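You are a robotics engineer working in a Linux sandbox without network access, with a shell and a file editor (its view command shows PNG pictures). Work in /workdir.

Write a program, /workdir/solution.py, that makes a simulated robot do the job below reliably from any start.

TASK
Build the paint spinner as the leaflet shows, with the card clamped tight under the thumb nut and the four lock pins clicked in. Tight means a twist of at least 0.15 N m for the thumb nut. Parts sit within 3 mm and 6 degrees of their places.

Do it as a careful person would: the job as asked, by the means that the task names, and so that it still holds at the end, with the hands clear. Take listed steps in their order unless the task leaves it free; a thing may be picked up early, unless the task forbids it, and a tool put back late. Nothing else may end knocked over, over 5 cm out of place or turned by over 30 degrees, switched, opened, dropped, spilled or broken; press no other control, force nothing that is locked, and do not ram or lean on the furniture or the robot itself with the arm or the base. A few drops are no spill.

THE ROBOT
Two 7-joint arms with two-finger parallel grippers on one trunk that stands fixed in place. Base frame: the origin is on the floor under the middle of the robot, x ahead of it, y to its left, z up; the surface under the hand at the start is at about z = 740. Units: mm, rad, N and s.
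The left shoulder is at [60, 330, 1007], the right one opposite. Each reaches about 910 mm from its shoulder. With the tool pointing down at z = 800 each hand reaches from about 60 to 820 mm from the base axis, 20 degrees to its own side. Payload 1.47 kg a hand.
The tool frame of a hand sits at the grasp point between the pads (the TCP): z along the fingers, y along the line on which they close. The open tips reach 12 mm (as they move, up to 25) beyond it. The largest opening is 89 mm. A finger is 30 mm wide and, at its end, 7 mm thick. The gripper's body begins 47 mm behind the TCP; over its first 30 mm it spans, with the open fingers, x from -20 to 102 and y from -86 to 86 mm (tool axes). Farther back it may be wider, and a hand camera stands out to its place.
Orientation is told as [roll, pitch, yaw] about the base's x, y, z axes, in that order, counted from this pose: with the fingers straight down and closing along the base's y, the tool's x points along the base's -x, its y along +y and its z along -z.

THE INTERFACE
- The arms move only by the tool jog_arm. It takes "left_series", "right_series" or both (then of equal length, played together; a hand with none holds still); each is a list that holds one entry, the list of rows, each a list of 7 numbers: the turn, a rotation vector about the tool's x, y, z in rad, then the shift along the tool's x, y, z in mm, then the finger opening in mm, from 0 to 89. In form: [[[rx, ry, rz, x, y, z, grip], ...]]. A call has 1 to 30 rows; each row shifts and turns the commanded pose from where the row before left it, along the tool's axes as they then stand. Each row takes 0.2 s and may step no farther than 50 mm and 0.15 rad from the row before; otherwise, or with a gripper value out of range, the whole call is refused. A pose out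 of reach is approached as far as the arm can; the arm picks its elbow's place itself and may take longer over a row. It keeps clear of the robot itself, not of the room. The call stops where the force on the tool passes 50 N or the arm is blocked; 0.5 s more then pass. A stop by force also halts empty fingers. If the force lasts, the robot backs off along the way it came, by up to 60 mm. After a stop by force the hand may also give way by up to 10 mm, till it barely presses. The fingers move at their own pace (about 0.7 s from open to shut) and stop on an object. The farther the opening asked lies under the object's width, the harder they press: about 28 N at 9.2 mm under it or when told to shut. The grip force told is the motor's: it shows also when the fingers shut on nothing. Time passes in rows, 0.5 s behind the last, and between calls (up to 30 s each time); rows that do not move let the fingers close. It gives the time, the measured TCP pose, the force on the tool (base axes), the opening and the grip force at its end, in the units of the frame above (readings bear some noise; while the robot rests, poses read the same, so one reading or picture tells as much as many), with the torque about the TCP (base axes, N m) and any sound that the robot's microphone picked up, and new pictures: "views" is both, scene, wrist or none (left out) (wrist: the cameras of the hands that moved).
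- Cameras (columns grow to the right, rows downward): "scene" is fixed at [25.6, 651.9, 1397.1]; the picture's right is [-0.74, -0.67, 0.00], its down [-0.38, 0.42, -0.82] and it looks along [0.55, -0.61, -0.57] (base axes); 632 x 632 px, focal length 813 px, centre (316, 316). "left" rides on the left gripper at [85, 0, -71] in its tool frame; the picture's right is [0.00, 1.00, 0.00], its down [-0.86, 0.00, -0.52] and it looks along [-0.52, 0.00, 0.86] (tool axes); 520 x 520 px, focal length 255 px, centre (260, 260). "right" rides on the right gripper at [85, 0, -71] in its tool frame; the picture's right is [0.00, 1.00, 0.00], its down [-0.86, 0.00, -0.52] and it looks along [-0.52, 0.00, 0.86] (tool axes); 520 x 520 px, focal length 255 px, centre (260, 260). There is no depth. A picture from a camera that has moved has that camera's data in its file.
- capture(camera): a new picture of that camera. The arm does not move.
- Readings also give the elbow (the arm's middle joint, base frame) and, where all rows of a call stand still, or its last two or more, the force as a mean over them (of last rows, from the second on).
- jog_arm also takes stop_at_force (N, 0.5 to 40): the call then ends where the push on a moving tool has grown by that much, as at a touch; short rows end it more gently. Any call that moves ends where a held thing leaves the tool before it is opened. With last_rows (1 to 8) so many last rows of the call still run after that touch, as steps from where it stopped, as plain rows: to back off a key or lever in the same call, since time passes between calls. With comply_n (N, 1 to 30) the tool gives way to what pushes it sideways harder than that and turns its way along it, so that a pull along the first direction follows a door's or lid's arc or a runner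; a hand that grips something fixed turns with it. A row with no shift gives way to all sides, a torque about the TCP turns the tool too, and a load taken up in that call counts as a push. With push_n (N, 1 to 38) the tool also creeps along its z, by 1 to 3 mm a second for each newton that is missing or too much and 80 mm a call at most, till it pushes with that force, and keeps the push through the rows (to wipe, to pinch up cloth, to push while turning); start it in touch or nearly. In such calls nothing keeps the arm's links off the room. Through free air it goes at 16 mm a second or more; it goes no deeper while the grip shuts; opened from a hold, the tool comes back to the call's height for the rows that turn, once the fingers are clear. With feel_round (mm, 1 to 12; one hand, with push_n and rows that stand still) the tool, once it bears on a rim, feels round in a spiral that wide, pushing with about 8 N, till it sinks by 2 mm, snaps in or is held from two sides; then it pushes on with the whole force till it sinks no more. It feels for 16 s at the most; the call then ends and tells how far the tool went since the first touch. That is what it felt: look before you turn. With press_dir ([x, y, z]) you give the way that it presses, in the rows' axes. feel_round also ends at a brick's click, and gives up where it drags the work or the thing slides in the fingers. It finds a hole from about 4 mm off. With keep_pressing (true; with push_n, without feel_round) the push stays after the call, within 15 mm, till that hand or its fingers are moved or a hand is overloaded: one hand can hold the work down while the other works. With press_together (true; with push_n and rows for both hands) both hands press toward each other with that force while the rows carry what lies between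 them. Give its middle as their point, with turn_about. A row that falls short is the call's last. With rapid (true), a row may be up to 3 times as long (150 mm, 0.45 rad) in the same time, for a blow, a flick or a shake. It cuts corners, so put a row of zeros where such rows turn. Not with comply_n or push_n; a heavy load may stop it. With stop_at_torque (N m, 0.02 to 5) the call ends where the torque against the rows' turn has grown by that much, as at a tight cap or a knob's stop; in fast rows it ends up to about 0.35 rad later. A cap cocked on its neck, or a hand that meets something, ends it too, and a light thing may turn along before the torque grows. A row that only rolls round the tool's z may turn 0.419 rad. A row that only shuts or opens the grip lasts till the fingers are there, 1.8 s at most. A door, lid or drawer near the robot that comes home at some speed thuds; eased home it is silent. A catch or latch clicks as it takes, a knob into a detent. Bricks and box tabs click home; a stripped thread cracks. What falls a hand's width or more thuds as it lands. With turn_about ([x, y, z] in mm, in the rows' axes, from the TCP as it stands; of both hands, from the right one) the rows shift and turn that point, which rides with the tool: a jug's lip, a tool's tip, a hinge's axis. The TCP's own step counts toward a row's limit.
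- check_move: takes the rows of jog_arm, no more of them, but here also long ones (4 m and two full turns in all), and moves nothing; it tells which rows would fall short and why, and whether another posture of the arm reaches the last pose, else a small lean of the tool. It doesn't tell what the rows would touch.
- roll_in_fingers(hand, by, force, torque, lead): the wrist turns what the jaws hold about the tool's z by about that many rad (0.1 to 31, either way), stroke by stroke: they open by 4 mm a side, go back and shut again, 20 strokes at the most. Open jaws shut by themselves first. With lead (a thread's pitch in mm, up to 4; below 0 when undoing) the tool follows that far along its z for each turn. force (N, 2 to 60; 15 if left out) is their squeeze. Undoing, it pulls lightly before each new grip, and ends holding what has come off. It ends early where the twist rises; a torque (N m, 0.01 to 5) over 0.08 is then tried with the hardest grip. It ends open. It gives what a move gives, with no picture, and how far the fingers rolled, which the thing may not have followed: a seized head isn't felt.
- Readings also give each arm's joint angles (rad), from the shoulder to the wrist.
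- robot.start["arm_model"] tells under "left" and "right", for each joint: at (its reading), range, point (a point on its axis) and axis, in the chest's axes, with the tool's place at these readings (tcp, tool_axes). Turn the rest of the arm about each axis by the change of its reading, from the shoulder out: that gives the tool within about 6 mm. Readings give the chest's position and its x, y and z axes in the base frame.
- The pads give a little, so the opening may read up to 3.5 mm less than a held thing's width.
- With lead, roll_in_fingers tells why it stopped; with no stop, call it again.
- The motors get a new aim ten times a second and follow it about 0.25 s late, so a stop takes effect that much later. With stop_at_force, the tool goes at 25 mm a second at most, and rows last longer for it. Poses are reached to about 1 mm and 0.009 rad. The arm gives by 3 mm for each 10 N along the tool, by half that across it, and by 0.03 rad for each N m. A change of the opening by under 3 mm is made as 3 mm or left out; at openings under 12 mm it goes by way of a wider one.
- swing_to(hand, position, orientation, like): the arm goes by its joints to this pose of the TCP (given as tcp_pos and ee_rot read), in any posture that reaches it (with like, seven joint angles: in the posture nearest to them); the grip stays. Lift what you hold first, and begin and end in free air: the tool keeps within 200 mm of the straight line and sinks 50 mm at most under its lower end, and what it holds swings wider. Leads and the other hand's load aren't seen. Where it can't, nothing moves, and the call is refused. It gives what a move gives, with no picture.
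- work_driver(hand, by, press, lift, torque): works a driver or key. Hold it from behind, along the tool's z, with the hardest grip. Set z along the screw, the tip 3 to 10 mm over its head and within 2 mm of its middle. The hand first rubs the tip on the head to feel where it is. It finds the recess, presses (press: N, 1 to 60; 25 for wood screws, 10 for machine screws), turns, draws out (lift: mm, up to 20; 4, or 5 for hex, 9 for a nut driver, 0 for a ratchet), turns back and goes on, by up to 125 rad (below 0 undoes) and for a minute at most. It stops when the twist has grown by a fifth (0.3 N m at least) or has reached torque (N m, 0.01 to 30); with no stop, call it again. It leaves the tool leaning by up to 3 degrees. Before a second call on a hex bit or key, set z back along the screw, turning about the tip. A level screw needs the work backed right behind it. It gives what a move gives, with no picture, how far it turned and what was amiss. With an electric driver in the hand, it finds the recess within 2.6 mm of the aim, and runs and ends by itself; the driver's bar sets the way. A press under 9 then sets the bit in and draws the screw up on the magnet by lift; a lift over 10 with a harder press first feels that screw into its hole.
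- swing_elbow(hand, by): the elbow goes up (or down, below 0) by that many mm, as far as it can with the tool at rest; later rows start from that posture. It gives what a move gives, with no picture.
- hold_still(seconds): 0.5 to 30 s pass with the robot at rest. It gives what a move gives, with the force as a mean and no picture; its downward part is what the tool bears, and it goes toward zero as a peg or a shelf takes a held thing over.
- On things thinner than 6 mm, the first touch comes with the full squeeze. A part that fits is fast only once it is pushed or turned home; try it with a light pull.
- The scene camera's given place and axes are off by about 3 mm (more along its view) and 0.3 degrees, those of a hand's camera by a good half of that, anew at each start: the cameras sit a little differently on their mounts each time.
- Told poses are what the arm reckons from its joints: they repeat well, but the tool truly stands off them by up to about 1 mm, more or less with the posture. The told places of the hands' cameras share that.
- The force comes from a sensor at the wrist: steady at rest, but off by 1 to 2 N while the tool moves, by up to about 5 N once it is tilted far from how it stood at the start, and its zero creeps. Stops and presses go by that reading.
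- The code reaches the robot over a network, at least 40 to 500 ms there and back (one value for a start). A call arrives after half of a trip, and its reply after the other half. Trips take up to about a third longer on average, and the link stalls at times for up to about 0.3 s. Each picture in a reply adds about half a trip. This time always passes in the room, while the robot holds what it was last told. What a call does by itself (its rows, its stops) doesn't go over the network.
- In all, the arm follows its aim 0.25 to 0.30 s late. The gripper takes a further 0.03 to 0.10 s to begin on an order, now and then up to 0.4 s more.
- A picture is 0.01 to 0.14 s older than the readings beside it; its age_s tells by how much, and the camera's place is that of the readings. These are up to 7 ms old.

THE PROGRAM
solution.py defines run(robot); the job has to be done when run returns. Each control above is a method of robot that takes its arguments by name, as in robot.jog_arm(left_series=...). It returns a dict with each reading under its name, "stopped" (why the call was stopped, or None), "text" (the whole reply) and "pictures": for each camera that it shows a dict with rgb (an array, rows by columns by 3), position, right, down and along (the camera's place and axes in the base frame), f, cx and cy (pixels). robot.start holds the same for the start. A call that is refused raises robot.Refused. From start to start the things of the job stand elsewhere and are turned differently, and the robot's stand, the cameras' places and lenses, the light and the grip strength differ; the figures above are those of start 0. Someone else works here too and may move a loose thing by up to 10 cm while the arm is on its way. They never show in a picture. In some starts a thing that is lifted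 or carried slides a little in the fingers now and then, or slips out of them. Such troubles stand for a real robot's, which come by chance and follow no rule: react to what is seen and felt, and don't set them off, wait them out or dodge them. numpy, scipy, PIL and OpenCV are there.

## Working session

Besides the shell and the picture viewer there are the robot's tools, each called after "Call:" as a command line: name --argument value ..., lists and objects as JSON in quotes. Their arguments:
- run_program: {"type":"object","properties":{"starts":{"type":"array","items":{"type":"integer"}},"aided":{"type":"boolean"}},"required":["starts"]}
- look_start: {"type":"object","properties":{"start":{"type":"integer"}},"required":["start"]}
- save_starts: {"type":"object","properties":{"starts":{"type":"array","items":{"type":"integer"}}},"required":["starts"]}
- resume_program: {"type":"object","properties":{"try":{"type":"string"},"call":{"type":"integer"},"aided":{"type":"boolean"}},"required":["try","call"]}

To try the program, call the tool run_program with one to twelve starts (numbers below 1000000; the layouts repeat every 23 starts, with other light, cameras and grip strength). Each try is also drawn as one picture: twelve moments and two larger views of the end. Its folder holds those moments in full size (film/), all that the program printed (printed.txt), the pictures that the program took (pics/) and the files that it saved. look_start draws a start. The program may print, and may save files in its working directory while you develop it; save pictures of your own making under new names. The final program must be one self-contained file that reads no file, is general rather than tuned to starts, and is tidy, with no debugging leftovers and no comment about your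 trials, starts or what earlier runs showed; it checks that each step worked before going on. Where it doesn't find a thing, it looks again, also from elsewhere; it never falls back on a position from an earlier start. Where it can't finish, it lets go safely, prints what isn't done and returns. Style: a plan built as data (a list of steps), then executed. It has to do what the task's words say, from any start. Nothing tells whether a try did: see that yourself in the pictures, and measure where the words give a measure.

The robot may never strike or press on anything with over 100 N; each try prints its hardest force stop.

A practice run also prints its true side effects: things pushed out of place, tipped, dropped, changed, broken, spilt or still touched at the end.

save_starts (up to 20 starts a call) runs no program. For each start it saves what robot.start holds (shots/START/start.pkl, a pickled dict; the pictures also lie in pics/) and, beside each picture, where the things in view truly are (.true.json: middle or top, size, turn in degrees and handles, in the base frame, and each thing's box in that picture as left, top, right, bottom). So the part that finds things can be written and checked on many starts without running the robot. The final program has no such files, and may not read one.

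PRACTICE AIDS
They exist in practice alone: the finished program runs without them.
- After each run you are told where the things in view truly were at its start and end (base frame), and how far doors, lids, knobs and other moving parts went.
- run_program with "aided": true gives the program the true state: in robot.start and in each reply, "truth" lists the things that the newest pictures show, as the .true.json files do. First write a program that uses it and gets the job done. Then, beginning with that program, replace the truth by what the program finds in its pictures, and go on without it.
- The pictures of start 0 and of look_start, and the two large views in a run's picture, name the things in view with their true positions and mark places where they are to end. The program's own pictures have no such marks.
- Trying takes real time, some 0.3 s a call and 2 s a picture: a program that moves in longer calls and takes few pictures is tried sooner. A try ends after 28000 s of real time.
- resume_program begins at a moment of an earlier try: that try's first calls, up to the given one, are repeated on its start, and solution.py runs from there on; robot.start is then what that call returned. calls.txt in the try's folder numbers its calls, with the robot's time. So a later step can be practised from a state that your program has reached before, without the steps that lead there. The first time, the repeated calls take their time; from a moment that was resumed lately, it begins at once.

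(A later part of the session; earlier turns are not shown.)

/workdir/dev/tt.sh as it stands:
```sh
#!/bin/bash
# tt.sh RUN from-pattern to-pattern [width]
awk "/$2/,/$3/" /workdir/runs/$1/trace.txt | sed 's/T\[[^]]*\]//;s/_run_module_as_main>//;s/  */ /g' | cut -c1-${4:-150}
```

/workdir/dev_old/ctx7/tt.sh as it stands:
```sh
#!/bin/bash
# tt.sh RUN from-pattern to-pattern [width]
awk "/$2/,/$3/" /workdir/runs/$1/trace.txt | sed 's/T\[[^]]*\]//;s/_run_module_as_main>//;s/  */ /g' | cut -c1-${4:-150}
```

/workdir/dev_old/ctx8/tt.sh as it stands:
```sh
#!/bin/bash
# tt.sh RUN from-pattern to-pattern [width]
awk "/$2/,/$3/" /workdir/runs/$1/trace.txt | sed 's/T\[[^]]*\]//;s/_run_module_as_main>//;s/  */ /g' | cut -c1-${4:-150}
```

```bash
cd /workdir; awk '/== STEP 3/,/== STEP 7/' runs/043_start30/trace.txt | cut -c1-210 | head -130
```

```text
== STEP 3 put the drip tub on the boss (call 46)
   47 68s l take>travel>follow p[668.8 292.1 815.5] w21.6 F[0.5 0.1 0.1] T[-0.03  0.06  0.01] q[ 0.1  0.6 -0.1  1.6  0.1  0.9 -0.2] 
  look #8 call 49 left q[ 0.13  0.64 -0.09  1.6   0.07  0.91 -0.23]
     fit measure tub p[653.17 230.99 740.  ] moved [0.42 1.46 0.  ] turned 0.0 tilt 0.0 q0.81 err [ 0.2 -0.   0. ] tilt0 dyaw 0.0
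     fit measure tub p[653.17 230.99 740.  ] moved [0.86 0.27 0.  ] turned 0.0 tilt 0.0 q0.81 err [ 0.2 -0.   0. ] tilt0 dyaw 0.0
   50 70s l take_for>take>settle p[669.  293.6 815.3] w21.6 F[0.3 0.1 0. ] T[-0.02  0.03  0.01] q[ 0.1  0.6 -0.1  1.6  0.1  0.9 -0.2] 
   51 73s l seat>take_for>take p[669.1 293.6 778. ] w21.6 F[0.2 0.  0.1] T[-0.01  0.04  0.01] q[ 0.1  0.7 -0.1  1.6  0.1  0.8 -0.2] 
   52 74s l take_for>take>set_grip p[669.1 293.6 778.2] w5.2 F[0.4 0.2 0.2] T[-0.01 -0.01  0.03] q[ 0.1  0.7 -0.1  1.6  0.1  0.8 -0.2] 
  look #9 call 54 left q[ 0.13  0.7  -0.08  1.61  0.07  0.83 -0.23]
     fit note_load tub p[653.47 231.81 740.  ] moved [0.28 0.72 0.  ] turned 0.0 tilt 0.0 q0.69 err [-0.5  0.8  0. ] tilt0 dyaw 0.0
     fit note_load tub p[653.54 232.1  739.74] moved [ 0.35  1.01 -0.26] turned 0.5 tilt 0.5 q0.66 err [-0.5  1.  -0.3] tilt0 dyaw -0.1
   55 77s l take_for>take>shift p[669.4 294.3 800.1] w5.2 F[ 0.2 -0.3 -1. ] T[0.1  0.01 0.01] q[ 0.1  0.7 -0.1  1.6  0.1  0.9 -0.2] 
   56 81s l seat>travel>follow p[554.1 -14.1 858.2] w5.2 F[ 0.3  0.  -1. ] T[0.04 0.03 0.01] q[ 0.6  0.5 -0.   1.6  0.   1.   0.6] 
  look #10 call 58 left q[ 0.61  0.55 -0.    1.61  0.    0.98  0.59]
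     fit <genexpr> tub p[553.08 -77.69 818.97] moved [-0.   -0.18 -0.56] turned 0.0 tilt 0.1 q0.53 err [ 0.1  0.3 -0. ] tilt0 dyaw -0.6
     fit <genexpr> tub p[553.08 -77.69 818.94] moved [-0.   -0.18  2.42] turned 0.0 tilt 0.1 q0.53 err [ 0.1  0.3 -0.1] tilt0 dyaw -0.6
     fit <genexpr> tub p[553.08 -77.69 818.93] moved [-0.   -0.18  5.4 ] turned 0.0 tilt 0.1 q0.52 err [ 0.1  0.3 -0.1] tilt0 dyaw -0.6
     fit <genexpr> tub p[553.08 -77.7  818.91] moved [-0.01 -0.18  8.38] turned 0.0 tilt 0.1 q0.52 err [ 0.1  0.3 -0.1] tilt0 dyaw -0.6
     fit follow_spinner base p[555.06  49.85 740.  ] moved [-0.01  0.25  0.  ] turned 0.0 tilt 0.0 q0.91 err [-0.9  0.8  0. ] tilt0
   59 84s l seat>travel>follow p[554.9 114.2 857.3] w5.2 F[ 0.4  0.1 -1. ] T[0.03 0.05 0.  ] q[ 0.5  0.4 -0.   1.9  0.   0.9  0.4] 
   60 86s l _run_module_as_main>seat p[555.4 114.5 820.3] w5.2 F[ 0.1  0.5 -1.2] T[-0.02  0.01  0.01] q[ 0.5  0.4 -0.1  1.9  0.   0.8  0.4] 
  look #11 call 62 left q[ 0.49  0.42 -0.08  1.94  0.04  0.79  0.38]
     fit <genexpr> tub p[554.86  50.28 782.55] moved [-0.01  0.02  0.25] turned 0.0 tilt 0.0 q0.60 err [-0.1  0.3  0.5] tilt0 dyaw -0.2
     fit <genexpr> tub p[554.86  50.28 782.53] moved [-0.01  0.02  3.23] turned 0.0 tilt 0.0 q0.60 err [-0.1  0.3  0.5] tilt0 dyaw -0.2
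     fit <genexpr> tub p[554.86  50.28 782.53] moved [-0.01  0.02  6.23] turned 0.0 tilt 0.0 q0.60 err [-0.1  0.3  0.5] tilt0 dyaw -0.2
     fit <genexpr> tub p[554.86  50.29 782.36] moved [-0.01  0.02  9.06] turned 0.0 tilt 0.0 q0.57 err [-0.1  0.3  0.4] tilt0 dyaw -0.2
   63 88s l seat>lower_in>settle p[555.2 113.8 814.8] w5.2 F[ 0.4 -0.1 -1. ] T[0.08 0.05 0.01] q[ 0.5  0.4 -0.1  1.9  0.   0.8  0.4] 
   64 92s l seat>lower_in>shift p[555.8 113.6 806.2] w5.2 F[ 0.3 -0.3 -1.1] T[0.1  0.04 0.01] q[ 0.5  0.4 -0.1  1.9  0.   0.8  0.4] 
   65 94s l seat>lower_in>shift p[555.6 113.8 800.2] w5.2 F[0.1 0.2 0. ] T[-0.03  0.05  0.  ] q[ 0.5  0.5 -0.1  1.9  0.1  0.7  0.4] stopped in row 9 (left hand): F; 
   66 95s l seat>let_go>set_grip p[555.6 113.8 800.2] w14.8 F[ 0.4  0.1 -0.3] T[-0.02  0.04  0.01] q[ 0.5  0.5 -0.1  1.9  0.1  0.7  0.4] 
   67 97s l seat>let_go>shift p[555.8 114.3 845.1] w14.8 F[ 0.4  0.1 -0.3] T[-0.02  0.06  0.01] q[ 0.5  0.4 -0.1  1.9  0.   0.8  0.4] 
  look #12 call 69 left q[ 0.48  0.38 -0.08  1.92  0.04  0.85  0.38]
     fit confirm tub p[555.74  50.09 761.2 ] moved [ 0.68  0.25 -0.8 ] turned 0.9 tilt 0.9 q0.52 err [ 0.5  0.  -0.8] tilt0 dyaw -0.3
     fit confirm tub p[555.32  49.97 762.  ] moved [-0.42 -0.13  0.  ] turned 0.1 tilt 0.0 q0.51 err [ 0.3 -0.   0. ] tilt0 dyaw -0.2
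== end 3 ok=True call 69 t=98 real 26
== STEP 4 put the bearing on the spindle (call 69)
   70 102s l take>travel>follow p[703.3 463.5 794. ] w34.0 F[ 0.4  0.3 -0.2] T[-0.06  0.04  0.  ] q[-0.1  0.8 -0.2  1.3  0.2  1.  -0. ] 
  look #13 call 72 left q[-0.07  0.85 -0.2   1.31  0.17  1.   -0.04]
     fit measure bearing p[704.66 465.64 740.  ] moved [1.12 1.92 0.  ] turned 0.0 tilt 0.0 q1.00 err [-0.3 -0.4  0. ] tilt0
     fit measure bearing p[704.66 465.64 740.  ] moved [0.23 0.03 0.  ] turned 0.0 tilt 0.0 q1.00 err [-0.3 -0.4  0. ] tilt0
   73 105s l take_for>take>settle p[705.  465.9 794.9] w34.0 F[0.7 0.5 0.5] T[-0.07  0.09  0.01] q[-0.1  0.8 -0.2  1.3  0.2  1.  -0. ] 
   74 106s l take_for>take>settle p[704.7 466.2 794.6] w34.0 F[ 0.   0.4 -0.3] T[-0.07  0.01 -0.01] q[-0.1  0.9 -0.2  1.3  0.2  1.  -0. ] 
   75 106s l take_for>take>settle p[704.7 465.7 795. ] w34.0 F[ 0.3  0.4 -0.3] T[-0.07  0.03 -0.01] q[-0.1  0.9 -0.2  1.3  0.2  1.  -0. ] 
   76 108s l seat>take_for>take p[705.2 465.5 765.7] w34.0 F[0.4 0.1 0.2] T[-0.02  0.06  0.01] q[-0.1  0.9 -0.2  1.3  0.2  1.  -0. ] 
   77 109s l take_for>take>settle p[704.4 464.9 766.7] w34.0 F[ 0.5 -0.4  0.2] T[0.06 0.07 0.01] q[-0.1  0.9 -0.2  1.3  0.2  0.9 -0. ] 
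   78 110s l take_for>take>settle p[704.6 465.4 766.9] w34.0 F[ 0.5 -0.5  0.3] T[0.06 0.07 0.01] q[-0.1  0.9 -0.2  1.3  0.2  1.  -0. ] 
   79 112s l take_for>take>set_grip p[705.2 465.8 766.9] w24.0 F[ 0.2  0.2 -0.1] T[-0.03  0.02  0.01] q[-0.1  0.9 -0.2  1.3  0.2  1.  -0. ] 
  look #14 call 81 left q[-0.08  0.9  -0.18  1.3   0.18  0.96 -0.04]
     fit note_load bearing p[704.41 465.6  740.  ] moved [-0.25 -0.06  0.  ] turned 0.0 tilt 0.0 q0.96 err [-0.6  0.6  0. ] tilt0
   82 114s l take_for>take>shift p[704.8 465.7 788.9] w24.0 F[ 0.3  0.3 -0.5] T[-0.05  0.04  0.  ] q[-0.1  0.9 -0.2  1.3  0.2  1.  -0. ] 
   83 118s l seat>travel>follow p[554.9  48.8 867.3] w24.0 F[ 0.4  0.3 -0.3] T[-0.06  0.04  0.  ] q[ 0.5  0.4  0.   1.8 -0.   0.9  0. ] 
  look #15 call 85 left q[ 0.49  0.43  0.03  1.76 -0.01  0.95 -0.  ]
     fit <genexpr> bearing p[554.57  49.94 840.36] moved [ 0.03  0.05 -0.04] turned 0.0 tilt 0.1 q0.80 err [-0.4  0.9 -0.6] tilt0
     fit <genexpr> bearing p[554.57  49.94 840.34] moved [0.03 0.06 2.94] turned 0.0 tilt 0.1 q0.80 err [-0.4  0.9 -0.7] tilt0
     fit <genexpr> bearing p[554.53  49.87 830.71] moved [-0.   -0.01 -3.68] turned 0.0 tilt 0.1 q0.21 err [ -0.5   0.9 -10.3] tilt0
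     fit <genexpr> bearing p[554.53  49.87 830.63] moved [-0.   -0.   -0.77] turned 0.0 tilt 0.1 q0.22 err [ -0.5   0.9 -10.4] tilt0
     fit follow_spinner tub p[555.47  50.05 762.  ] moved [0.14 0.08 0.  ] turned 0.2 tilt 0.0 q0.69 err [0.5 0.1 0. ] tilt0 dyaw -0.4
     fit follow_boss boss p[555.58  49.64 740.  ] moved [ 0.11 -0.42  0.  ] turned 0.1 tilt 0.0 q0.91
   86 121s l seat>travel>follow p[556.2  49.8 867.1] w24.0 F[ 0.4  0.3 -0.5] T[-0.05  0.05  0.01] q[ 0.5  0.4  0.   1.8 -0.   0.9 -0. ] 
   87 122s l _run_module_as_main>seat p[556.1  48.8 830.5] w24.0 F[ 0.3  0.2 -0.2] T[-0.04  0.04  0.01] q[ 0.5  0.5  0.   1.8 -0.   0.9 -0. ] 
  look #16 call 89 left q[ 0.48  0.49  0.04  1.79 -0.02  0.86 -0.01]
     fit <genexpr> bearing p[555.27  49.43 803.24] moved [0.02 0.04 0.04] turned 0.0 tilt 0.1 q0.94 err [0.3 0.4 0.2] tilt0
     fit <genexpr> bearing p[555.27  49.44 803.22] moved [0.03 0.05 3.03] turned 0.0 tilt 0.1 q0.94 err [0.3 0.4 0.2] tilt0
     fit <genexpr> bearing p[555.27  49.44 803.2 ] moved [0.03 0.05 6.  ] turned 0.0 tilt 0.1 q0.94 err [0.3 0.4 0.2] tilt0
     fit <genexpr> bearing p[555.24  49.38 794.2 ] moved [0. 0. 0.] turned 0.0 tilt 0.1 q0.00 err [ 0.2  0.4 -8.8] tilt0
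   90 125s l seat>lower_in>settle p[556.4  49.3 825.3] w24.0 F[ 0.1  0.4 -0.5] T[-0.08 -0.01  0.02] q[ 0.5  0.5  0.   1.8 -0.   0.9 -0. ] 
   91 128s l seat>lower_in>shift p[556.5  49.3 817.2] w24.0 F[ 0.4  0.  -0.2] T[-0.01  0.06  0.  ] q[ 0.5  0.5  0.   1.8 -0.   0.8  0. ] 
   92 133s l seat>lower_in>shift p[556.7  49.3 800.7] w24.0 F[0.1 0.3 0.1] T[-0.05  0.04  0.01] q[ 0.5  0.5  0.   1.8 -0.   0.8  0. ] stopped in row 20 (left hand): F; 
   93 134s l seat>let_go>set_grip p[556.7  49.3 800.6] w34.0 F[ 0.3  0.5 -0.4] T[-0.07  0.04  0.01] q[ 0.5  0.5  0.   1.8 -0.   0.8  0. ] 
   94 136s l seat>let_go>shift p[556.3  49.4 845.8] w34.0 F[ 0.1  0.3 -0.2] T[-0.06  0.01  0.  ] q[ 0.5  0.5  0.   1.8 -0.   0.9  0. ] 
  look #17 call 96 left q[ 0.48  0.47  0.04  1.77 -0.02  0.91  0.01]
     fit follow_spinner tub p[555.62  49.93 762.  ] moved [ 0.15 -0.12  0.  ] turned 0.0 tilt 0.0 q0.68 err [ 0.6 -0.1  0. ] tilt0 dyaw -0.4
     fit follow_boss boss p[555.88  49.48 740.  ] moved [ 0.26 -0.45  0.  ] turned 0.4 tilt 0.0 q0.86
     fit confirm bearing p[556.48  49.49 774.73] moved [0.6  0.   0.73] turned 0.6 tilt 0.6 q0.68 err [0.5 0.5 0.7] tilt0
     fit confirm bearing p[556.22  49.67 774.  ] moved [-0.25  0.18  0.  ] turned 0.0 tilt 0.0 q0.68 err [0.2 0.7 0. ] tilt0
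== end 4 ok=True call 96 t=137 real 28
== STEP 5 put the platter on the bearing (call 96)
   97 142s l take>travel>follow p[486.7 479.5 818.5] w24.0 F[0.2 0.2 0.1] T[-0.04  0.04  0.  ] q[-0.   0.2 -0.3  2.3  0.1  0.7 -0.1] 
  look #18 call 99 left q[-0.01  0.18 -0.33  2.3   0.1   0.67 -0.15]
     fit measure platter p[486.42 480.81 740.23] moved [-0.34  1.93  0.23] turned 0.9 tilt 0.9 q0.93 err [-0.8  0.   0.2] tilt0
     fit measure platter p[486.42 480.81 740.23] moved [-1.44  0.41  0.23] turned 0.9 tilt 0.9 q0.93 err [-0.8  0.   0.2] tilt0
     fit measure platter p[486.28 480.87 740.  ] moved [-0.14  0.06  0.  ] turned 0.0 tilt 0.0 q0.93 err [-0.7 -0.1  0. ] tilt0
   100 144s l take_for>take>settle p[486.8 481.3 819.4] w24.0 F[0.3 0.4 0.1] T[-0.06  0.04  0.01] q[-0.   0.2 -0.3  2.3  0.1  0.7 -0.1] 
   101 145s l take_for>take>settle p[485.7 480.8 819.4] w24.0 F[ 0.6  0.2 -0.1] T[-0.04  0.08  0.01] q[-0.   0.2 -0.3  2.3  0.1  0.7 -0.1] 
   102 146s l take_for>take>settle p[487.2 480.2 818.5] w24.0 F[ 0.3  0.2 -0.2] T[-0.03  0.05  0.01] q[-0.   0.2 -0.3  2.3  0.1  0.7 -0.2] 
   103 146s l take_for>take>settle p[485.4 480.9 819.4] w24.0 F[ 0.3 -0.2 -0.3] T[0.03 0.03 0.01] q[-0.   0.2 -0.3  2.3  0.1  0.7 -0.1] 
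   104 149s l seat>take_for>take p[486.7 480.9 783.5] w24.0 F[ 0.3  0.3 -0.1] T[-0.05  0.04  0.  ] q[-0.   0.3 -0.3  2.3  0.2  0.6 -0.2] 
   105 150s l take_for>take>settle p[486.7 480.7 783.7] w24.0 F[ 0.4  0.3 -0.1] T[-0.06  0.06  0.02] q[-0.   0.3 -0.3  2.3  0.2  0.6 -0.2] 
   106 151s l take_for>take>set_grip p[486.7 480.7 783.7] w11.6 F[0.5 0.4 0. ] T[-0.08  0.04  0.02] q[-0.   0.3 -0.3  2.3  0.2  0.6 -0.2] 
  look #19 call 108 left q[-0.03  0.27 -0.3   2.31  0.15  0.57 -0.19]
     fit note_load platter p[486.42 480.71 740.  ] moved [0.07 0.1  0.  ] turned 0.0 tilt 0.0 q0.66 err [-0.6  0.7  0. ] tilt0
   109 153s l take_for>take>shift p[487.  480.7 805.7] w11.6 F[ 0.4  0.3 -0.9] T[-0.04  0.06  0.01] q[-0.   0.2 -0.3  2.3  0.1  0.6 -0.2] 
   110 157s l seat>travel>follow p[556.2  48.9 885.2] w11.2 F[ 0.4  0.3 -0.8] T[-0.05  0.06  0.  ] q[ 0.5  0.4  0.   1.8 -0.   1.  -0. ] 
  look #20 call 112 left q[ 0.48  0.4   0.04  1.75 -0.01  0.97 -0.01]
     fit <genexpr> platter p[555.95  49.69 839.49] moved [ 0.06  0.08 -1.81] turned 0.0 tilt 0.4 q0.84 err [-0.1  0.8 -0.5] tilt0
     fit <genexpr> platter p[555.95  49.69 839.48] moved [0.07 0.1  1.18] turned 0.0 tilt 0.4 q0.84 err [-0.1  0.8 -0.5] tilt0
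     fit <genexpr> platter p[555.95  49.69 839.48] moved [0.08 0.12 4.18] turned 0.0 tilt 0.4 q0.84 err [-0.1  0.8 -0.5] tilt0
     fit <genexpr> platter p[555.95  49.69 839.47] moved [0.09 0.14 7.17] turned 0.0 tilt 0.4 q0.84 err [-0.1  0.8 -0.5] tilt0
     fit follow_spinner tub p[555.53  50.12 762.  ] moved [-0.09  0.19  0.  ] turned 0.0 tilt 0.0 q0.83 err [0.5 0.1 0. ] tilt0 dyaw -0.4
     fit follow_boss boss p[555.53  50.12 740.  ] moved [0. 0. 0.] turned 0.0 tilt 0.0 q0.00
   113 160s l seat>travel>follow p[555.9  49.6 886.6] w11.2 F[ 0.3  0.2 -0.9] T[-0.04  0.04  0.01] q[ 0.5  0.4  0.   1.7 -0.   1.  -0. ] 
   114 162s l _run_module_as_main>seat p[555.7  49.9 849.8] w11.2 F[ 0.3  0.3 -0.8] T[-0.06  0.04  0.01] q[ 0.5  0.5  0.   1.8 -0.   0.9 -0. ] 
  look #21 call 116 left q[ 0.48  0.45  0.04  1.78 -0.02  0.9  -0.01]
     fit <genexpr> platter p[555.68  50.21 804.6 ] moved [-0.   -0.04  0.  ] turned 0.0 tilt 0.1 q0.78 err [-0.3  0.2 -0.4] tilt0
     fit <genexpr> platter p[555.68  50.21 804.58] moved [-0.   -0.03  2.99] turned 0.0 tilt 0.1 q0.79 err [-0.3  0.2 -0.4] tilt0
     fit <genexpr> platter p[555.68  50.21 804.57] moved [ 0.   -0.03  5.98] turned 0.0 tilt 0.1 q0.79 err [-0.3  0.2 -0.4] tilt0
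     fit <genexpr> platter p[555.68  50.21 804.56] moved [ 0.01 -0.02  8.97] turned 0.0 tilt 0.1 q0.79 err [-0.3  0.2 -0.4] tilt0
   117 164s l seat>lower_in>settle p[556.5  48.5 843.8] w11.2 F[-0.1  0.4 -0.7] T[-0.05 -0.03  0.  ] q[ 0.5  0.5  0.   1.8 -0.   0.9 -0. ] 
   118 165s l seat>lower_in>settle p[556.1  50.1 843.9] w11.2 F[ 0.4  0.4 -0.9] T[-0.06  0.04  0.  ] q[ 0.5  0.5  0.   1.8 -0.   0.9 -0. ] 
   119 166s l seat>lower_in>settle p[555.9  49.6 843.6] w11.2 F[ 0.1  0.5 -1.4] T[-0.06  0.02  0.  ] q[ 0.5  0.5  0.   1.8 -0.   0.9 -0. ] 
   120 170s l seat>lower_in>shift p[555.6  49.  835.5] w11.2 F[ 0.5  0.  -0.7] T[-0.01  0.07  0.01] q[ 0.5  0.5  0.   1.8 -0.   0.9 -0. ] 
   121 172s l seat>lower_in>shift p[556.1  49.1 829. ] w11.2 F[0.3 0.1 0. ] T[0.01 0.1  0.01] q[ 0.5  0.5  0.   1.8 -0.   0.9 -0. ] stopped in row 10 (left hand): F; 
   122 173s l seat>let_go>set_grip p[556.1  49.1 829. ] w21.2 F[ 0.4  0.2 -0.4] T[-0.04  0.06  0.01] q[ 0.5  0.5  0.   1.8 -0.   0.9 -0. ] 
   123 175s l seat>let_go>shift p[555.3  49.6 874.4] w21.2 F[ 0.3  0.2 -0.4] T[-0.04  0.05  0.02] q[ 0.5  0.4  0.   1.8 -0.   1.  -0. ] 
  look #22 call 125 left q[ 0.48  0.42  0.04  1.76 -0.02  0.96 -0.01]
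     fit follow_spinner tub p[555.63  50.02 762.  ] moved [ 0.1 -0.1  0. ] turned 0.0 tilt 0.0 q0.67 err [0.6 0.  0. ] tilt0 dyaw -0.4
     fit follow_boss boss p[555.63  50.02 740.  ] moved [0. 0. 0.] turned 0.0 tilt 0.0 q0.00
     fit confirm platter p[555.88  49.   784.9 ] moved [-0.01 -0.57  0.9 ] turned 0.6 tilt 0.6 q0.95 err [-0.3 -0.   0.9] tilt0
     fit confirm platter p[555.53  49.32 784.  ] moved [-0.35  0.31  0.  ] turned 0.0 tilt 0.0 q0.93 err [-0.5  0.3  0. ] tilt0
== end 5 ok=True call 125 t=176 real 28
== STEP 6 put the card on the stud (call 125)
   126 180s l park>travel>follow p[500.6 420.  959.9] w21.2 F[ 0.3 -0.1 -0.2] T[0.01 0.04 0.  ] q[ 0.1 -0.1 -0.3  2.1 -0.   1.1 -0.2] 
   127 184s r inspect>travel>follow p[402.4 -67.6 857.5] w0.0 F[0.1 0.2 0.1] T[-0.03  0.02  0.  ] q[ 0.4  0.   0.2  2.3 -0.   0.8  0.7] 
  look #23 call 129 right q[ 0.42  0.04  0.23  2.34 -0.01  0.77  0.67]
     fit measure card p[456.85 -67.67 758.  ] moved [-0.59  0.67  0.  ] turned 0.0 tilt 0.0 q0.87 err [-0.2  0.3 -0.4] tilt0
     fit measure card p[456.85 -67.67 758.  ] moved [0.02 0.02 0.  ] turned 0.0 tilt 0.0 q0.87 err [-0.2  0.3 -0.4] tilt0
   130 188s r travel>swing_over>follow p[402.6 -67.7 950.5] w20.0 F[ 0.3  0.  -0.1] T[0.01 0.05 0.  ] q[ 0.4 -0.1  0.2  2.2  0.   1.   0.6] 
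   131 190s r travel>swing_over>swing p[ 437.4 -141.6  950.1] w20.0 F[-0.1  0.5  0. ] T[-0.03  0.   -0.02] q[ 0.1 -0.3 -0.   2.6  1.3  0.9 -0.6] 
   132 193s r take_card>travel>follow p[ 437.5 -140.5  781.8] w20.0 F[-0.2  0.   0.1] T[ 0.02 -0.01  0.  ] q[ 0.1  0.3 -0.   2.6  1.7  0.9 -1.2] 
   133 194s r _run_module_as_main>place_card>take_card p[ 437.4 -140.1  770.1] w20.0 F[-0.2  0.1  0.1] T[0. 0. 0.] q[ 0.1  0.3 -0.   2.5  1.7  0.9 -1.2] 
```

```bash
cd /workdir; dev/tt.sh 043_start30 "== STEP 6" "call 152" 200 | head -40; echo; dev/tt.sh 043_start28 "== STEP 6" "not where" 200; echo;  dev/tt.sh 043_start34 "== STEP 6" "does not sit" 200 | grep -v genexpr
```

```text
== STEP 6 put the card on the stud (call 125)
 126 180s l park>travel>follow p[500.6 420. 959.9] w21.2 F[ 0.3 -0.1 -0.2] q[ 0.1 -0.1 -0.3 2.1 -0. 1.1 -0.2] 
 127 184s r inspect>travel>follow p[402.4 -67.6 857.5] w0.0 F[0.1 0.2 0.1] q[ 0.4 0. 0.2 2.3 -0. 0.8 0.7] 
 look #23 call 129 right q[ 0.42 0.04 0.23 2.34 -0.01 0.77 0.67]
 fit measure card p[456.85 -67.67 758. ] moved [-0.59 0.67 0. ] turned 0.0 tilt 0.0 q0.87 err [-0.2 0.3 -0.4] tilt0
 fit measure card p[456.85 -67.67 758. ] moved [0.02 0.02 0. ] turned 0.0 tilt 0.0 q0.87 err [-0.2 0.3 -0.4] tilt0
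 130 188s r travel>swing_over>follow p[402.6 -67.7 950.5] w20.0 F[ 0.3 0. -0.1] q[ 0.4 -0.1 0.2 2.2 0. 1. 0.6] 
 131 190s r travel>swing_over>swing p[ 437.4 -141.6 950.1] w20.0 F[-0.1 0.5 0. ] q[ 0.1 -0.3 -0. 2.6 1.3 0.9 -0.6] 
 132 193s r take_card>travel>follow p[ 437.5 -140.5 781.8] w20.0 F[-0.2 0. 0.1] q[ 0.1 0.3 -0. 2.6 1.7 0.9 -1.2] 
 133 194s r place_card>take_card p[ 437.4 -140.1 770.1] w20.0 F[-0.2 0.1 0.1] q[ 0.1 0.3 -0. 2.5 1.7 0.9 -1.2] 
 134 195s r place_card>take_card>settle p[ 437.2 -140.1 770.3] w20.0 F[-0.1 0.2 0.1] q[ 0.1 0.3 -0. 2.5 1.7 0.9 -1.2] 
 135 196s r place_card>take_card>settle p[ 436.4 -141.5 770.5] w20.0 F[0. 0.3 0. ] q[ 0.1 0.3 -0. 2.5 1.7 0.9 -1.2] 
 136 196s r place_card>take_card>settle p[ 437.5 -141. 771.7] w20.0 F[-0.2 0.4 -0.1] q[ 0.1 0.3 -0. 2.5 1.7 0.9 -1.2] 
 137 197s r place_card>take_card>settle p[ 437.4 -140.8 770.5] w20.0 F[-0.4 0.5 0. ] q[ 0.1 0.3 -0. 2.5 1.7 0.9 -1.2] 
 look #24 call 139 right q[ 0.13 0.29 -0. 2.54 1.74 0.89 -1.21]
 fit take_card card p[457.12 -65.76 758. ] moved [0.27 1.91 0. ] turned 0.0 tilt 0.0 q0.89 err [ 0.1 2.2 -0.4] tilt0
 140 201s r place_card>take_card p[ 441.7 -118.2 770.3] w20.0 F[-0.3 0.3 0. ] q[ 0.2 0.3 0. 2.5 1.8 0.9 -1.2] 
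 141 202s r place_card>take_card>set_grip p[ 442.4 -118. 773.4] w9.6 F[-1.4 0. 5. ] q[ 0.2 0.3 0. 2.5 1.8 0.9 -1.2] 
 142 205s r place_card>take_card p[ 442. -119.4 798.6] w1.6 F[-0.2 0.4 -0.1] q[ 0. 0.4 -0. 2.5 1.8 1.2 -1.3] 
 143 206s r place_card>take_card p[447.3 -99. 839.5] w1.6 F[-0.5 0.4 0. ] q[ 0. 0.3 0. 2.5 1.8 1.3 -1.3] 
 144 208s r place_card>travel>follow p[469.6 -96.6 856.5] w2.0 F[-1.5 -1.1 -2.5] q[ 0.1 0.2 0.1 2.6 2.2 1.2 -1.3] 
 145 213s l place_card>travel>follow p[604.4 127.9 884.1] w0.0 F[ 0.4 0.3 -0.2] q[ 0.1 0.6 0.1 1.6 0.4 1.2 -2.1] 
 look #25 call 147 left q[ 0.14 0.55 0.09 1.55 0.39 1.21 -2.05]
 fit follow_spinner tub p[553.91 51.8 762. ] moved [-1.72 1.78 0. ] turned 0.7 tilt 0.0 q0.07 err [-10.1 -7.2 -17. ] tilt23 dyaw -20.1
!! put the card on the stud: the spinner is not to be seen
 148 219s l park>travel>follow p[500.9 419.7 959.2] w0.0 F[0.1 0.3 0. ] q[ 0.1 -0.1 -0.3 2.1 -0. 1.1 -0.2] 
 149 221s r place_card>travel>follow p[471.6 -96.8 856.4] w1.6 F[-0.8 -0.1 -1. ] q[ 0.1 0.2 0.1 2.6 2.2 1.2 -1.4] 
 150 226s l place_card>travel>follow p[604.4 128.3 882.9] w0.0 F[-0.1 0.2 -0.1] q[ 0.1 0.6 0.1 1.6 0.4 1.2 -2.1] 
 look #26 call 152 left q[ 0.14 0.55 0.08 1.55 0.41 1.2 -2.06]

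== STEP 6 put the card on the stud (call 117)
 118 176s l park>travel>follow p[499.4 420.2 960.1] w21.2 F[ 0.4 -0.2 -0.1] q[-0.1 -0.1 -0.1 2.1 -0. 1.1 -0.2] 
 119 180s r inspect>travel>follow p[ 365.5 -260.3 857.8] w0.0 F[0.2 0.2 0.1] q[-0.2 -0.4 0.5 2.7 0.3 0.8 0. ] 
 look #23 call 121 right q[-0.25 -0.41 0.49 2.74 0.26 0.78 0.02]
 fit measure card p[ 420.95 -260.35 758. ] moved [0.16 0.24 0. ] turned 0.0 tilt 0.0 q0.76 err [-0.1 0.6 -0.4] tilt0
 fit measure card p[ 420.95 -260.35 758. ] moved [0.16 0.24 0. ] turned 0.0 tilt 0.0 q0.76 err [-0.1 0.6 -0.4] tilt0
 122 184s r travel>swing_over>follow p[ 365.6 -260.4 950.4] w20.0 F[-0.1 0.2 -0.1] q[-0.3 -0.6 0.4 2.6 0.3 1.1 0. ] 
 123 185s r travel>swing_over>swing p[ 382.8 -325.9 949.6] w20.0 F[-0.2 0.4 -0.3] q[-0.6 -0.5 -0. 2.8 1.1 1.2 -0.6] 
 124 188s r take_card>travel>follow p[ 383.6 -326.7 782.4] w20.0 F[-0.1 0.2 -0.1] q[-0.5 0.1 -0. 2.7 1.4 1. -1.3] 
 125 189s r place_card>take_card p[ 383.2 -326.3 770.9] w20.0 F[ 0. 0. -0.2] q[-0.5 0.2 -0. 2.7 1.4 1. -1.3] 
 look #24 call 127 right q[-0.49 0.18 -0.03 2.73 1.43 1. -1.3 ]
 fit take_card card p[ 421.57 -258.63 758. ] moved [0.63 1.72 0. ] turned 0.0 tilt 0.0 q0.89 err [ 0.6 2.4 -0.4] tilt0
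 128 193s r place_card>take_card p[ 394.3 -307.3 770.7] w20.0 F[ 0.1 0.3 -0.1] q[-0.4 0.2 0. 2.7 1.5 1. -1.3] 
 129 194s r place_card>take_card>set_grip p[ 394.8 -307.3 772.4] w9.5 F[-0.3 0.2 3.9] q[-0.4 0.2 0. 2.7 1.5 1. -1.3] 
 130 196s r place_card>take_card p[ 394.9 -308.4 798.7] w1.6 F[ 0.2 0.4 -0.4] q[-0.6 0.3 -0.1 2.7 1.4 1.3 -1.4] 
 131 198s r place_card>take_card p[ 404. -289.4 838.6] w1.6 F[-0.1 0.3 -0.4] q[-0.6 0.3 -0. 2.7 1.5 1.4 -1.4] 
 132 200s r place_card>travel>follow p[ 539.9 -169.4 856.4] w1.6 F[-0.2 0.2 -0.3] q[-0.3 0.6 0.2 2. 1.3 1.4 -1. ] 
 133 205s l place_card>travel>follow p[539.6 92.8 880.3] w0.0 F[ 0.3 -0.4 -0.6] q[ 0.2 0.2 0.2 2.1 0.5 0.8 -1.6] 
 look #25 call 135 left q[ 0.16 0.24 0.18 2.07 0.55 0.76 -1.62]
 fit follow_spinner tub p[539.8 0.53 762. ] moved [-0.16 0.26 0. ] turned 0.0 tilt 0.0 q0.79 err [-0.2 0.5 0. ] tilt0 dyaw -0.3
 fit place_card platter p[540.3 0.25 784. ] moved [ 0.3 -0.34 0. ] turned 0.0 tilt 0.0 q0.95 err [-0.7 0.2 0. ] tilt0
 136 208s r place_card p[541.5 -59.3 856.3] w1.6 F[ 0. 0.4 -0.5] q[-0.2 0.6 0.3 2. 1.5 1.2 -1. ] 
 137 209s r place_card>settle p[539.9 -58.9 837.9] w1.6 F[-0.3 0.3 -0.4] q[-0.2 0.7 0.3 2. 1.5 1.2 -1.1] 
 look #26 call 139 left q[ 0.16 0.24 0.18 2.07 0.55 0.76 -1.62]
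 fit place_card card p[539.54 0.38 828.08] moved [-0.23 0.43 1.28] turned 0.3 tilt 10.0 q0.71 err [-0.5 0.5 1.7] tilt10
 140 211s r place_card>settle p[539.9 -59.1 836.7] w1.6 F[-0.1 0.3 0.1] q[-0.2 0.7 0.3 2. 1.5 1.2 -1.1] 
 141 212s r place_card>settle p[541.1 -58.7 837.1] w1.6 F[ 0. 0.3 -0.3] q[-0.2 0.7 0.3 2. 1.5 1.2 -1.1] 
 142 213s r place_card>settle p[539.8 -59.1 837. ] w1.6 F[-0.1 0.1 -0.3] q[-0.2 0.7 0.3 2. 1.5 1.2 -1.1] 
 143 214s r place_card>settle p[541.1 -59.1 836.7] w1.6 F[-0.2 0.4 -0.6] q[-0.2 0.7 0.3 2. 1.5 1.2 -1.1] 
 look #27 call 145 left q[ 0.16 0.24 0.18 2.07 0.55 0.76 -1.62]
 fit place_card card p[540.51 0.54 827.29] moved [-0.17 -0.03 -0.03] turned 0.1 tilt 9.4 q0.73 err [-0.5 0.6 0.9] tilt10
 146 216s r place_card>lower_in>settle p[540.7 -60.2 831.9] w1.6 F[-0.3 0.6 -0.1] q[-0.2 0.7 0.3 2. 1.5 1.2 -1.1] 
 147 217s r place_card>lower_in>settle p[540.1 -58.9 831.6] w1.6 F[-0.2 0.1 -0.4] q[-0.2 0.7 0.3 2. 1.5 1.2 -1.1] 
 148 218s r place_card>lower_in>settle p[540.4 -59. 831.9] w1.6 F[-0.2 0.3 -0.5] q[-0.2 0.7 0.3 2. 1.5 1.2 -1.1] 
 149 222s r place_card>lower_in>shift p[540.3 -58.5 824. ] w1.6 F[-0.2 0.2 -0.4] q[-0.2 0.7 0.3 2. 1.5 1.2 -1.1] 
 150 224s r place_card>lower_in>shift p[540.5 -58.4 818.8] w1.6 F[0.3 0.3 0. ] q[-0.2 0.7 0.3 2. 1.5 1.2 -1.1] stopped in row 8 (right hand): F; 
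 151 225s r place_card>let_go>set_grip p[540.5 -58.4 819.1] w12.4 F[-0.1 0.1 1.8] q[-0.2 0.7 0.3 2. 1.5 1.2 -1.1] 
 152 226s r place_card>let_go>shift p[540.2 -88.7 818.6] w12.8 F[ 0.1 0.2 -0.3] q[-0.2 0.7 0.3 2. 1.4 1.3 -1.1] 
 153 228s r place_card>shift p[ 539.8 -108.7 858.8] w12.8 F[-0.2 0.1 -0.4] q[-0.2 0.6 0.2 2. 1.4 1.3 -1. ] 
 look #28 call 155 left q[ 0.16 0.24 0.18 2.07 0.55 0.76 -1.62]
 fit confirm card p[540.3 0.25 800.8 ] moved [0. 0. 0.] turned 0.0 tilt 0.0 q0.00 err [ 0.3 -114.8 60.4] tilt0
!! put the card on the stud: the card is not to be seen on the spinner
 156 231s r travel>swing_over>follow p[ 539.6 -108.5 950.6] w12.8 F[ 0. 0.2 -0.3] q[-0.3 0.4 0.3 2.1 1.4 1.4 -0.9] 
 157 234s r travel>swing_over>swing p[ 500.2 -420.4 960.1] w12.8 F[ 0.2 -0.1 0. ] q[-0.2 -0.1 0. 2.1 0. 1.1 -0.2] 
 158 235s r park>travel>follow p[ 500.1 -419.9 960. ] w12.8 F[0.2 0.2 0. ] q[-0.2 -0.1 0. 2.1 0. 1.1 -0.2] 
 159 239s l overlook>travel>follow p[ 469.5 260.5 1020.1] w0.0 F[ 0.2 -0.2 0.3] q[ 0. -0.4 0.2 2.3 0. 1. 0.1] 
 look #29 call 161 left q[ 0.01 -0.37 0.15 2.31 0.03 0.99 0.15]
 162 243s l overlook>travel>follow p[ 660. 220.1 1019.7] w0.0 F[-0.2 -0.4 0.6] q[ 0. 0.1 0.2 1.9 -0.2 0.6 0.3] 
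 look #30 call 164 left q[ 0.01 0.13 0.21 1.91 -0.21 0.63 0.35]
 165 248s l inspect>travel>follow p[490.1 122.2 858.1] w0.0 F[ 0.3 -0.1 0.4] q[ 0.1 0.2 0.3 2.2 -0.1 0.8 0.5] 
 look #31 call 167 left q[ 0.14 0.18 0.32 2.17 -0.09 0.81 0.51]
 fit measure card p[543.69 121.22 758. ] moved [-1.58 -1.24 0. ] turned 0.0 tilt 0.0 q0.15 err [ 3.7 6.2 17.6] tilt0
 fit measure card p[539.49 112. 758. ] moved [0.99 1.84 0. ] turned 0.0 tilt 0.0 q0.21 err [-0.5 -3. 17.6] tilt0
 168 252s l look_over>travel>follow p[525.5 122.1 951. ] w0.0 F[ 0.1 -0.2 0.8] q[ 0.2 -0. 0.3 2.2 -0.2 0.6 0.6] 
 look #32 call 170 left q[ 0.15 -0.04 0.31 2.24 -0.24 0.64 0.64]
!! put the card on the stud: the card is not where it was

== STEP 6 put the card on the stud (call 119)
 120 200s l park>travel>follow p[499.3 420.6 959.9] w21.2 F[-0.2 -0.3 -0.4] q[-0.1 -0.1 -0.1 2.1 -0. 1.1 -0.2] 
 121 204s r inspect>travel>follow p[ 508. -192.1 857.6] w0.0 F[0.2 0.3 0. ] q[ 0.9 0.2 -0.6 2.2 0.1 0.8 0.2] 
 look #24 call 123 right q[ 0.9 0.18 -0.61 2.2 0.14 0.8 0.19]
 fit measure card p[ 563.74 -192.42 758. ] moved [ 0.71 -0.47 0. ] turned 0.0 tilt 0.0 q0.66 err [-0.3 -0.4 -0.4] tilt0
 fit measure card p[ 563.73 -192.42 758. ] moved [0.13 0.13 0. ] turned 0.0 tilt 0.0 q0.65 err [-0.3 -0.4 -0.4] tilt0
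 124 208s r travel>swing_over>follow p[ 508. -192.6 950.1] w20.0 F[ 0.2 0.3 -0.2] q[ 0.9 0. -0.6 2.1 0. 1.1 0.3] 
 125 211s r travel>swing_over>swing p[ 563.8 -268.2 950.2] w20.0 F[0.9 0.3 0.1] q[-0.3 0.3 0. 1.9 0.9 1.4 -0.7] 
 126 213s r take_card>travel>follow p[ 564.4 -268. 781.6] w20.0 F[0.8 0.6 0. ] q[-0.3 0.6 0. 1.9 1. 1.2 -0.9] 
 127 215s r place_card>take_card p[ 564.6 -268. 770.2] w20.0 F[ 0.8 0.7 -0.2] q[-0.3 0.7 0. 1.9 1. 1.2 -1. ] 
 128 216s r place_card>take_card>settle p[ 564.3 -268.8 770.1] w20.0 F[0.9 0.6 0. ] q[-0.3 0.7 0. 1.9 1. 1.2 -1. ] 
 129 217s r place_card>take_card>settle p[ 563.6 -267.7 771.2] w20.0 F[0.8 0.5 0. ] q[-0.3 0.7 0. 1.9 1. 1.2 -1. ] 
 look #25 call 131 right q[-0.26 0.66 0.03 1.91 1.04 1.18 -0.96]
 fit take_card card p[ 562.8 -189.22 758. ] moved [-0.94 3.2 0. ] turned 0.0 tilt 0.0 q0.88 err [-1.2 2.8 -0.4] tilt0
 132 221s r place_card>take_card p[ 564.7 -245.6 770.8] w20.0 F[ 0.7 0.6 -0.1] q[-0.2 0.7 0.1 1.9 1.1 1.1 -0.9] 
 133 222s r place_card>take_card>set_grip p[ 565.5 -245.4 773.5] w9.2 F[0. 0.3 4.8] q[-0.2 0.7 0.1 1.9 1.1 1.2 -0.9] 
 134 225s r place_card>take_card p[ 564.3 -245.9 798.4] w1.6 F[ 0.8 0.6 -0.3] q[-0.4 0.7 0.1 1.8 1.1 1.4 -1. ] 
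 135 226s r place_card>take_card p[ 564.2 -225. 838.4] w1.6 F[ 0.9 0.6 -0.4] q[-0.4 0.7 0.2 1.9 1.2 1.5 -1. ] 
 136 229s r place_card>travel>follow p[ 591.7 -170.4 856.1] w1.6 F[ 0.8 0.7 -0.3] q[-0.3 0.7 0.2 1.8 1.3 1.4 -0.9] 
 137 234s l place_card>travel>follow p[590.8 91.6 879.6] w0.0 F[ 0.4 0. -0.2] q[ 0.1 0.4 0.2 1.9 0.5 0.8 -1.6] 
 look #26 call 139 left q[ 0.08 0.39 0.24 1.87 0.46 0.81 -1.57]
 fit follow_spinner tub p[590.39 0.17 762. ] moved [-0.07 0.41 0. ] turned 0.1 tilt 0.0 q0.81 err [-0.6 -0.8 0. ] tilt0 dyaw 0.1
 fit place_card platter p[591.45 -0.7 784. ] moved [ 0.78 -0.29 0. ] turned 0.0 tilt 0.0 q0.92 err [-0.5 -0.7 0. ] tilt0
 140 237s r place_card p[592.8 -60.3 856.4] w1.6 F[ 0.9 0.7 -0.3] q[-0.2 0.7 0.3 1.8 1.4 1.2 -0.9] 
 141 238s r place_card>settle p[591.6 -59.9 837.7] w1.6 F[ 0.9 0.6 -0.1] q[-0.2 0.8 0.3 1.8 1.4 1.2 -1. ] 
 look #27 call 143 left q[ 0.08 0.39 0.24 1.87 0.46 0.81 -1.57]
 fit place_card card p[589.33 -2.48 827.9 ] moved [-1.93 -1.54 1.15] turned 0.1 tilt 10.1 q0.77 err [-0.7 -0.4 1.5] tilt10
 144 241s r place_card>settle p[593.2 -57.8 836.5] w1.6 F[ 0.9 0.8 -0.2] q[-0.2 0.8 0.3 1.8 1.4 1.2 -1. ] 
 look #28 call 146 left q[ 0.08 0.39 0.24 1.87 0.46 0.81 -1.57]
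 fit place_card card p[590.82 -0.51 826.67] moved [-0.21 0.08 0.16] turned 0.1 tilt 10.2 q0.77 err [-0.2 -0.4 1.3] tilt10
 147 244s r place_card>lower_in>settle p[593.8 -58.8 831.7] w1.6 F[ 0.9 0.4 -0.1] q[-0.2 0.8 0.3 1.8 1.4 1.2 -1. ] 
 148 245s r place_card>lower_in>settle p[592.9 -57.8 831.7] w1.6 F[ 0.8 0.6 -0.2] q[-0.2 0.8 0.3 1.8 1.4 1.2 -1. ] 
 149 246s r place_card>lower_in>settle p[594.3 -58.1 832.2] w1.6 F[ 0.9 0.7 -0.3] q[-0.2 0.8 0.3 1.8 1.4 1.2 -1. ] 
 150 247s r place_card>lower_in>settle p[593.6 -58.6 832.2] w1.6 F[ 0.9 0.8 -0.4] q[-0.2 0.8 0.3 1.8 1.4 1.2 -1. ] 
 151 251s r place_card>lower_in>shift p[593.4 -58.2 824.6] w1.6 F[ 1. 0.7 -0.3] q[-0.2 0.8 0.3 1.8 1.4 1.2 -1. ] 
 152 253s r place_card>lower_in>shift p[594.2 -57.7 819.3] w1.6 F[0.8 0.5 0.9] q[-0.2 0.8 0.3 1.8 1.4 1.2 -1. ] stopped in row 8 (right hand): F; 
 153 255s r place_card>let_go>set_grip p[594.4 -58.2 819.7] w12.4 F[ 1.1 -0.3 2.1] q[-0.2 0.8 0.3 1.8 1.4 1.2 -1. ] 
 154 256s r place_card>let_go>shift p[594. -87.8 819.6] w12.8 F[ 0.9 0.7 -0.2] q[-0.2 0.8 0.3 1.8 1.4 1.3 -1. ] 
 155 258s r place_card>shift p[ 593.5 -108.2 858.9] w12.8 F[0.6 0.9 0.1] q[-0.3 0.7 0.3 1.8 1.3 1.3 -0.9] 
 look #29 call 157 left q[ 0.08 0.39 0.24 1.87 0.46 0.81 -1.57]
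 fit confirm card p[591.84 -0.29 802.94] moved [0.39 0.42 2.14] turned 0.7 tilt 0.7 q0.68 err [-0.2 -0.3 1.5] tilt0
 fit confirm card p[591.68 -1.02 800.8 ] moved [-0.16 -0.73 0. ] turned 0.0 tilt 0.0 q0.43 err [-0.3 -1. -0.6] tilt0
== end 6 ok=True call 157 t=259 real 49
== STEP 7 put the thumb nut on the stud (call 157)
 158 264s l park>travel>follow p[500.2 420.1 960.1] w0.0 F[ 0.2 -0.2 -0.2] q[-0.1 -0.1 -0.1 2.1 -0. 1.1 -0.2] 
 159 266s r travel>swing_over>follow p[ 579.7 -108. 950.2] w42.8 F[ 0.9 0.6 -0.2] q[-0.3 0.5 0.3 1.9 1.3 1.4 -0.8] 
 160 269s r travel>swing_over>swing p[ 445.8 -175. 950.1] w42.8 F[0.1 0.5 0. ] q[ 0.3 -0.2 0. 2.3 0. 1. 0.1] 
 161 272s r take>travel>follow p[ 444.7 -175.2 799.1] w42.8 F[0.3 0.3 0. ] q[ 0.3 0.1 0. 2.4 -0. 0.6 0.1] 
 look #30 call 163 right q[ 0.33 0.12 0.05 2.45 -0.01 0.57 0.13]
 fit measure nut p[ 446.26 -175.37 740. ] moved [ 0.75 -0.8 0. ] turned 0.0 tilt 0.0 q0.80 err [-0.7 -0.4 0.2] tilt0
 fit measure nut p[ 446.26 -175.37 740. ] moved [-0.7 -0.61 0. ] turned 0.0 tilt 0.0 q0.80 err [-0.7 -0.4 0.2] tilt0
 164 274s r take_for>take>settle p[ 446.1 -175.4 798.7] w42.8 F[ 0. 0.3 -0.1] q[ 0.3 0.1 0. 2.4 -0. 0.6 0.1] 
 165 277s r seat>take_for>take p[ 445.1 -176.4 767.9] w42.8 F[ 0.2 0.3 -0.1] q[ 0.3 0.2 0. 2.5 -0. 0.5 0.1] 
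 166 278s r take_for>take>settle p[ 446. -175.5 766.6] w42.8 F[ 0.1 0.3 -0.1] q[ 0.3 0.2 0. 2.4 -0. 0.5 0.1] 
 167 279s r take_for>take>settle p[ 446.2 -175.5 768.1] w42.8 F[0.1 0.2 0. ] q[ 0.3 0.2 0. 2.4 -0. 0.5 0.1] 
 168 280s r take_for>take>set_grip p[ 446.2 -175.6 768. ] w32.5 F[0.1 0.3 0.1] q[ 0.3 0.2 0. 2.4 -0. 0.5 0.1] 
 look #31 call 170 right q[ 0.33 0.21 0.04 2.45 -0.02 0.48 0.13]
 fit note_load nut p[ 446.45 -175.02 740. ] moved [0.14 0.55 0. ] turned 0.0 tilt 0.0 q0.52 err [-0.5 -0. -0.7] tilt0
 171 283s r take_for>take>shift p[ 446.1 -175.4 789.7] w32.5 F[ 0.2 0.3 -0.3] q[ 0.3 0.2 0. 2.4 -0. 0.5 0.1] 
 172 286s r seat>travel>follow p[589.5 -0.9 889.8] w32.5 F[ 0.1 0.3 -0.3] q[ 0.5 0.6 0.1 1.4 -0.1 1.1 0.1] 
 look #32 call 174 right q[ 0.48 0.59 0.1 1.44 -0.06 1.11 0.07]
 fit follow_spinner tub p[591.01 1.32 762. ] moved [0.62 1.15 0. ] turned 0.1 tilt 0.0 q0.61 err [0. 0.3 0. ] tilt0 dyaw 0.2
 175 290s r seat>travel>follow p[590.4 -0.7 889.8] w32.5 F[ 0.2 0.2 -0.3] q[ 0.5 0.6 0.1 1.4 -0.1 1.1 0.1] 
 176 292s r seat p[590.6 -0.4 852.5] w32.5 F[ 0.1 0.4 -0.2] q[ 0.5 0.6 0.1 1.5 -0.1 1. 0.1] 
 look #33 call 178 right q[ 0.48 0.64 0.09 1.48 -0.06 1.03 0.07]
 179 294s r seat>lower_in>settle p[590.8 1.1 848.7] w32.5 F[ 0.2 0.2 -0.3] q[ 0.5 0.6 0.1 1.5 -0.1 1. 0.1] 
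 180 295s r seat>lower_in>settle p[591.2 0.2 848.6] w32.5 F[ 0.3 0.2 -0.3] q[ 0.5 0.6 0.1 1.5 -0.1 1. 0.1] 
 181 299s r seat>lower_in>shift p[591.5 0.5 841.1] w32.5 F[-0.8 -0.3 0. ] q[ 0.5 0.7 0.1 1.5 -0.1 1. 0.1] 
 182 301s r seat>lower_in>shift p[591.4 0.5 841.1] w32.5 F[-0.4 0.1 0.8] q[ 0.5 0.7 0.1 1.5 -0.1 1. 0.1] stopped in row 3 (right hand): F; 
 183 302s r seat>let_go>set_grip p[591.4 0.5 841.1] w42.0 F[ 0. 0.3 -0.1] q[ 0.5 0.7 0.1 1.5 -0.1 1. 0.1] 
 184 304s r seat>let_go>shift p[591.7 0.1 886.3] w42.0 F[ 0.3 0.2 -0.2] q[ 0.5 0.6 0.1 1.4 -0.1 1.1 0.1] 
 look #34 call 186 right q[ 0.48 0.61 0.1 1.43 -0.06 1.11 0.07]
 fit follow_spinner tub p[590.9 1.1 762. ] moved [-0.11 -0.23 0. ] turned 0.0 tilt 0.0 q0.57 err [-0.1 0.1 0. ] tilt0 dyaw 0.2
 fit confirm nut p[592.45 0.88 815.55] moved [1.37 0. 2.55] turned 0.1 tilt 0.1 q0.90 err [ 0.5 -0.1 2.8] tilt0
!! put the thumb nut on the stud: the nut does not sit right
```

```bash
cd /workdir; python3 dev/ov.py 043_start28 4 400 25:full 26:full 27:full 28:full 043_start30/23:full 24:full 25:full 043_start34/34; sed -n '/^1[45][0-9]/p' runs/043_start28/calls.txt | cut -c1-260 | sed -n 8,16p; ls runs/043_start28 runs/043_start28/film
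```

```text
147 216.9 s jog_arm
148 217.7 s jog_arm
149 221.6 s jog_arm
150 223.8 s jog_arm
151 224.9 s jog_arm
152 226.3 s jog_arm
153 227.6 s jog_arm
154 228.8 s hold_still
155 228.9 s capture
runs/043_start28:
calls.txt
film
film.png
log.pkl
pics
printed.txt
solution.py
trace.txt

runs/043_start28/film:
00_0s.png
01_23s.png
02_40s.png
03_64s.png
04_87s.png
05_112s.png
06_136s.png
07_168s.png
08_200s.png
09_253s.png
10_301s.png
11_360s.png
```

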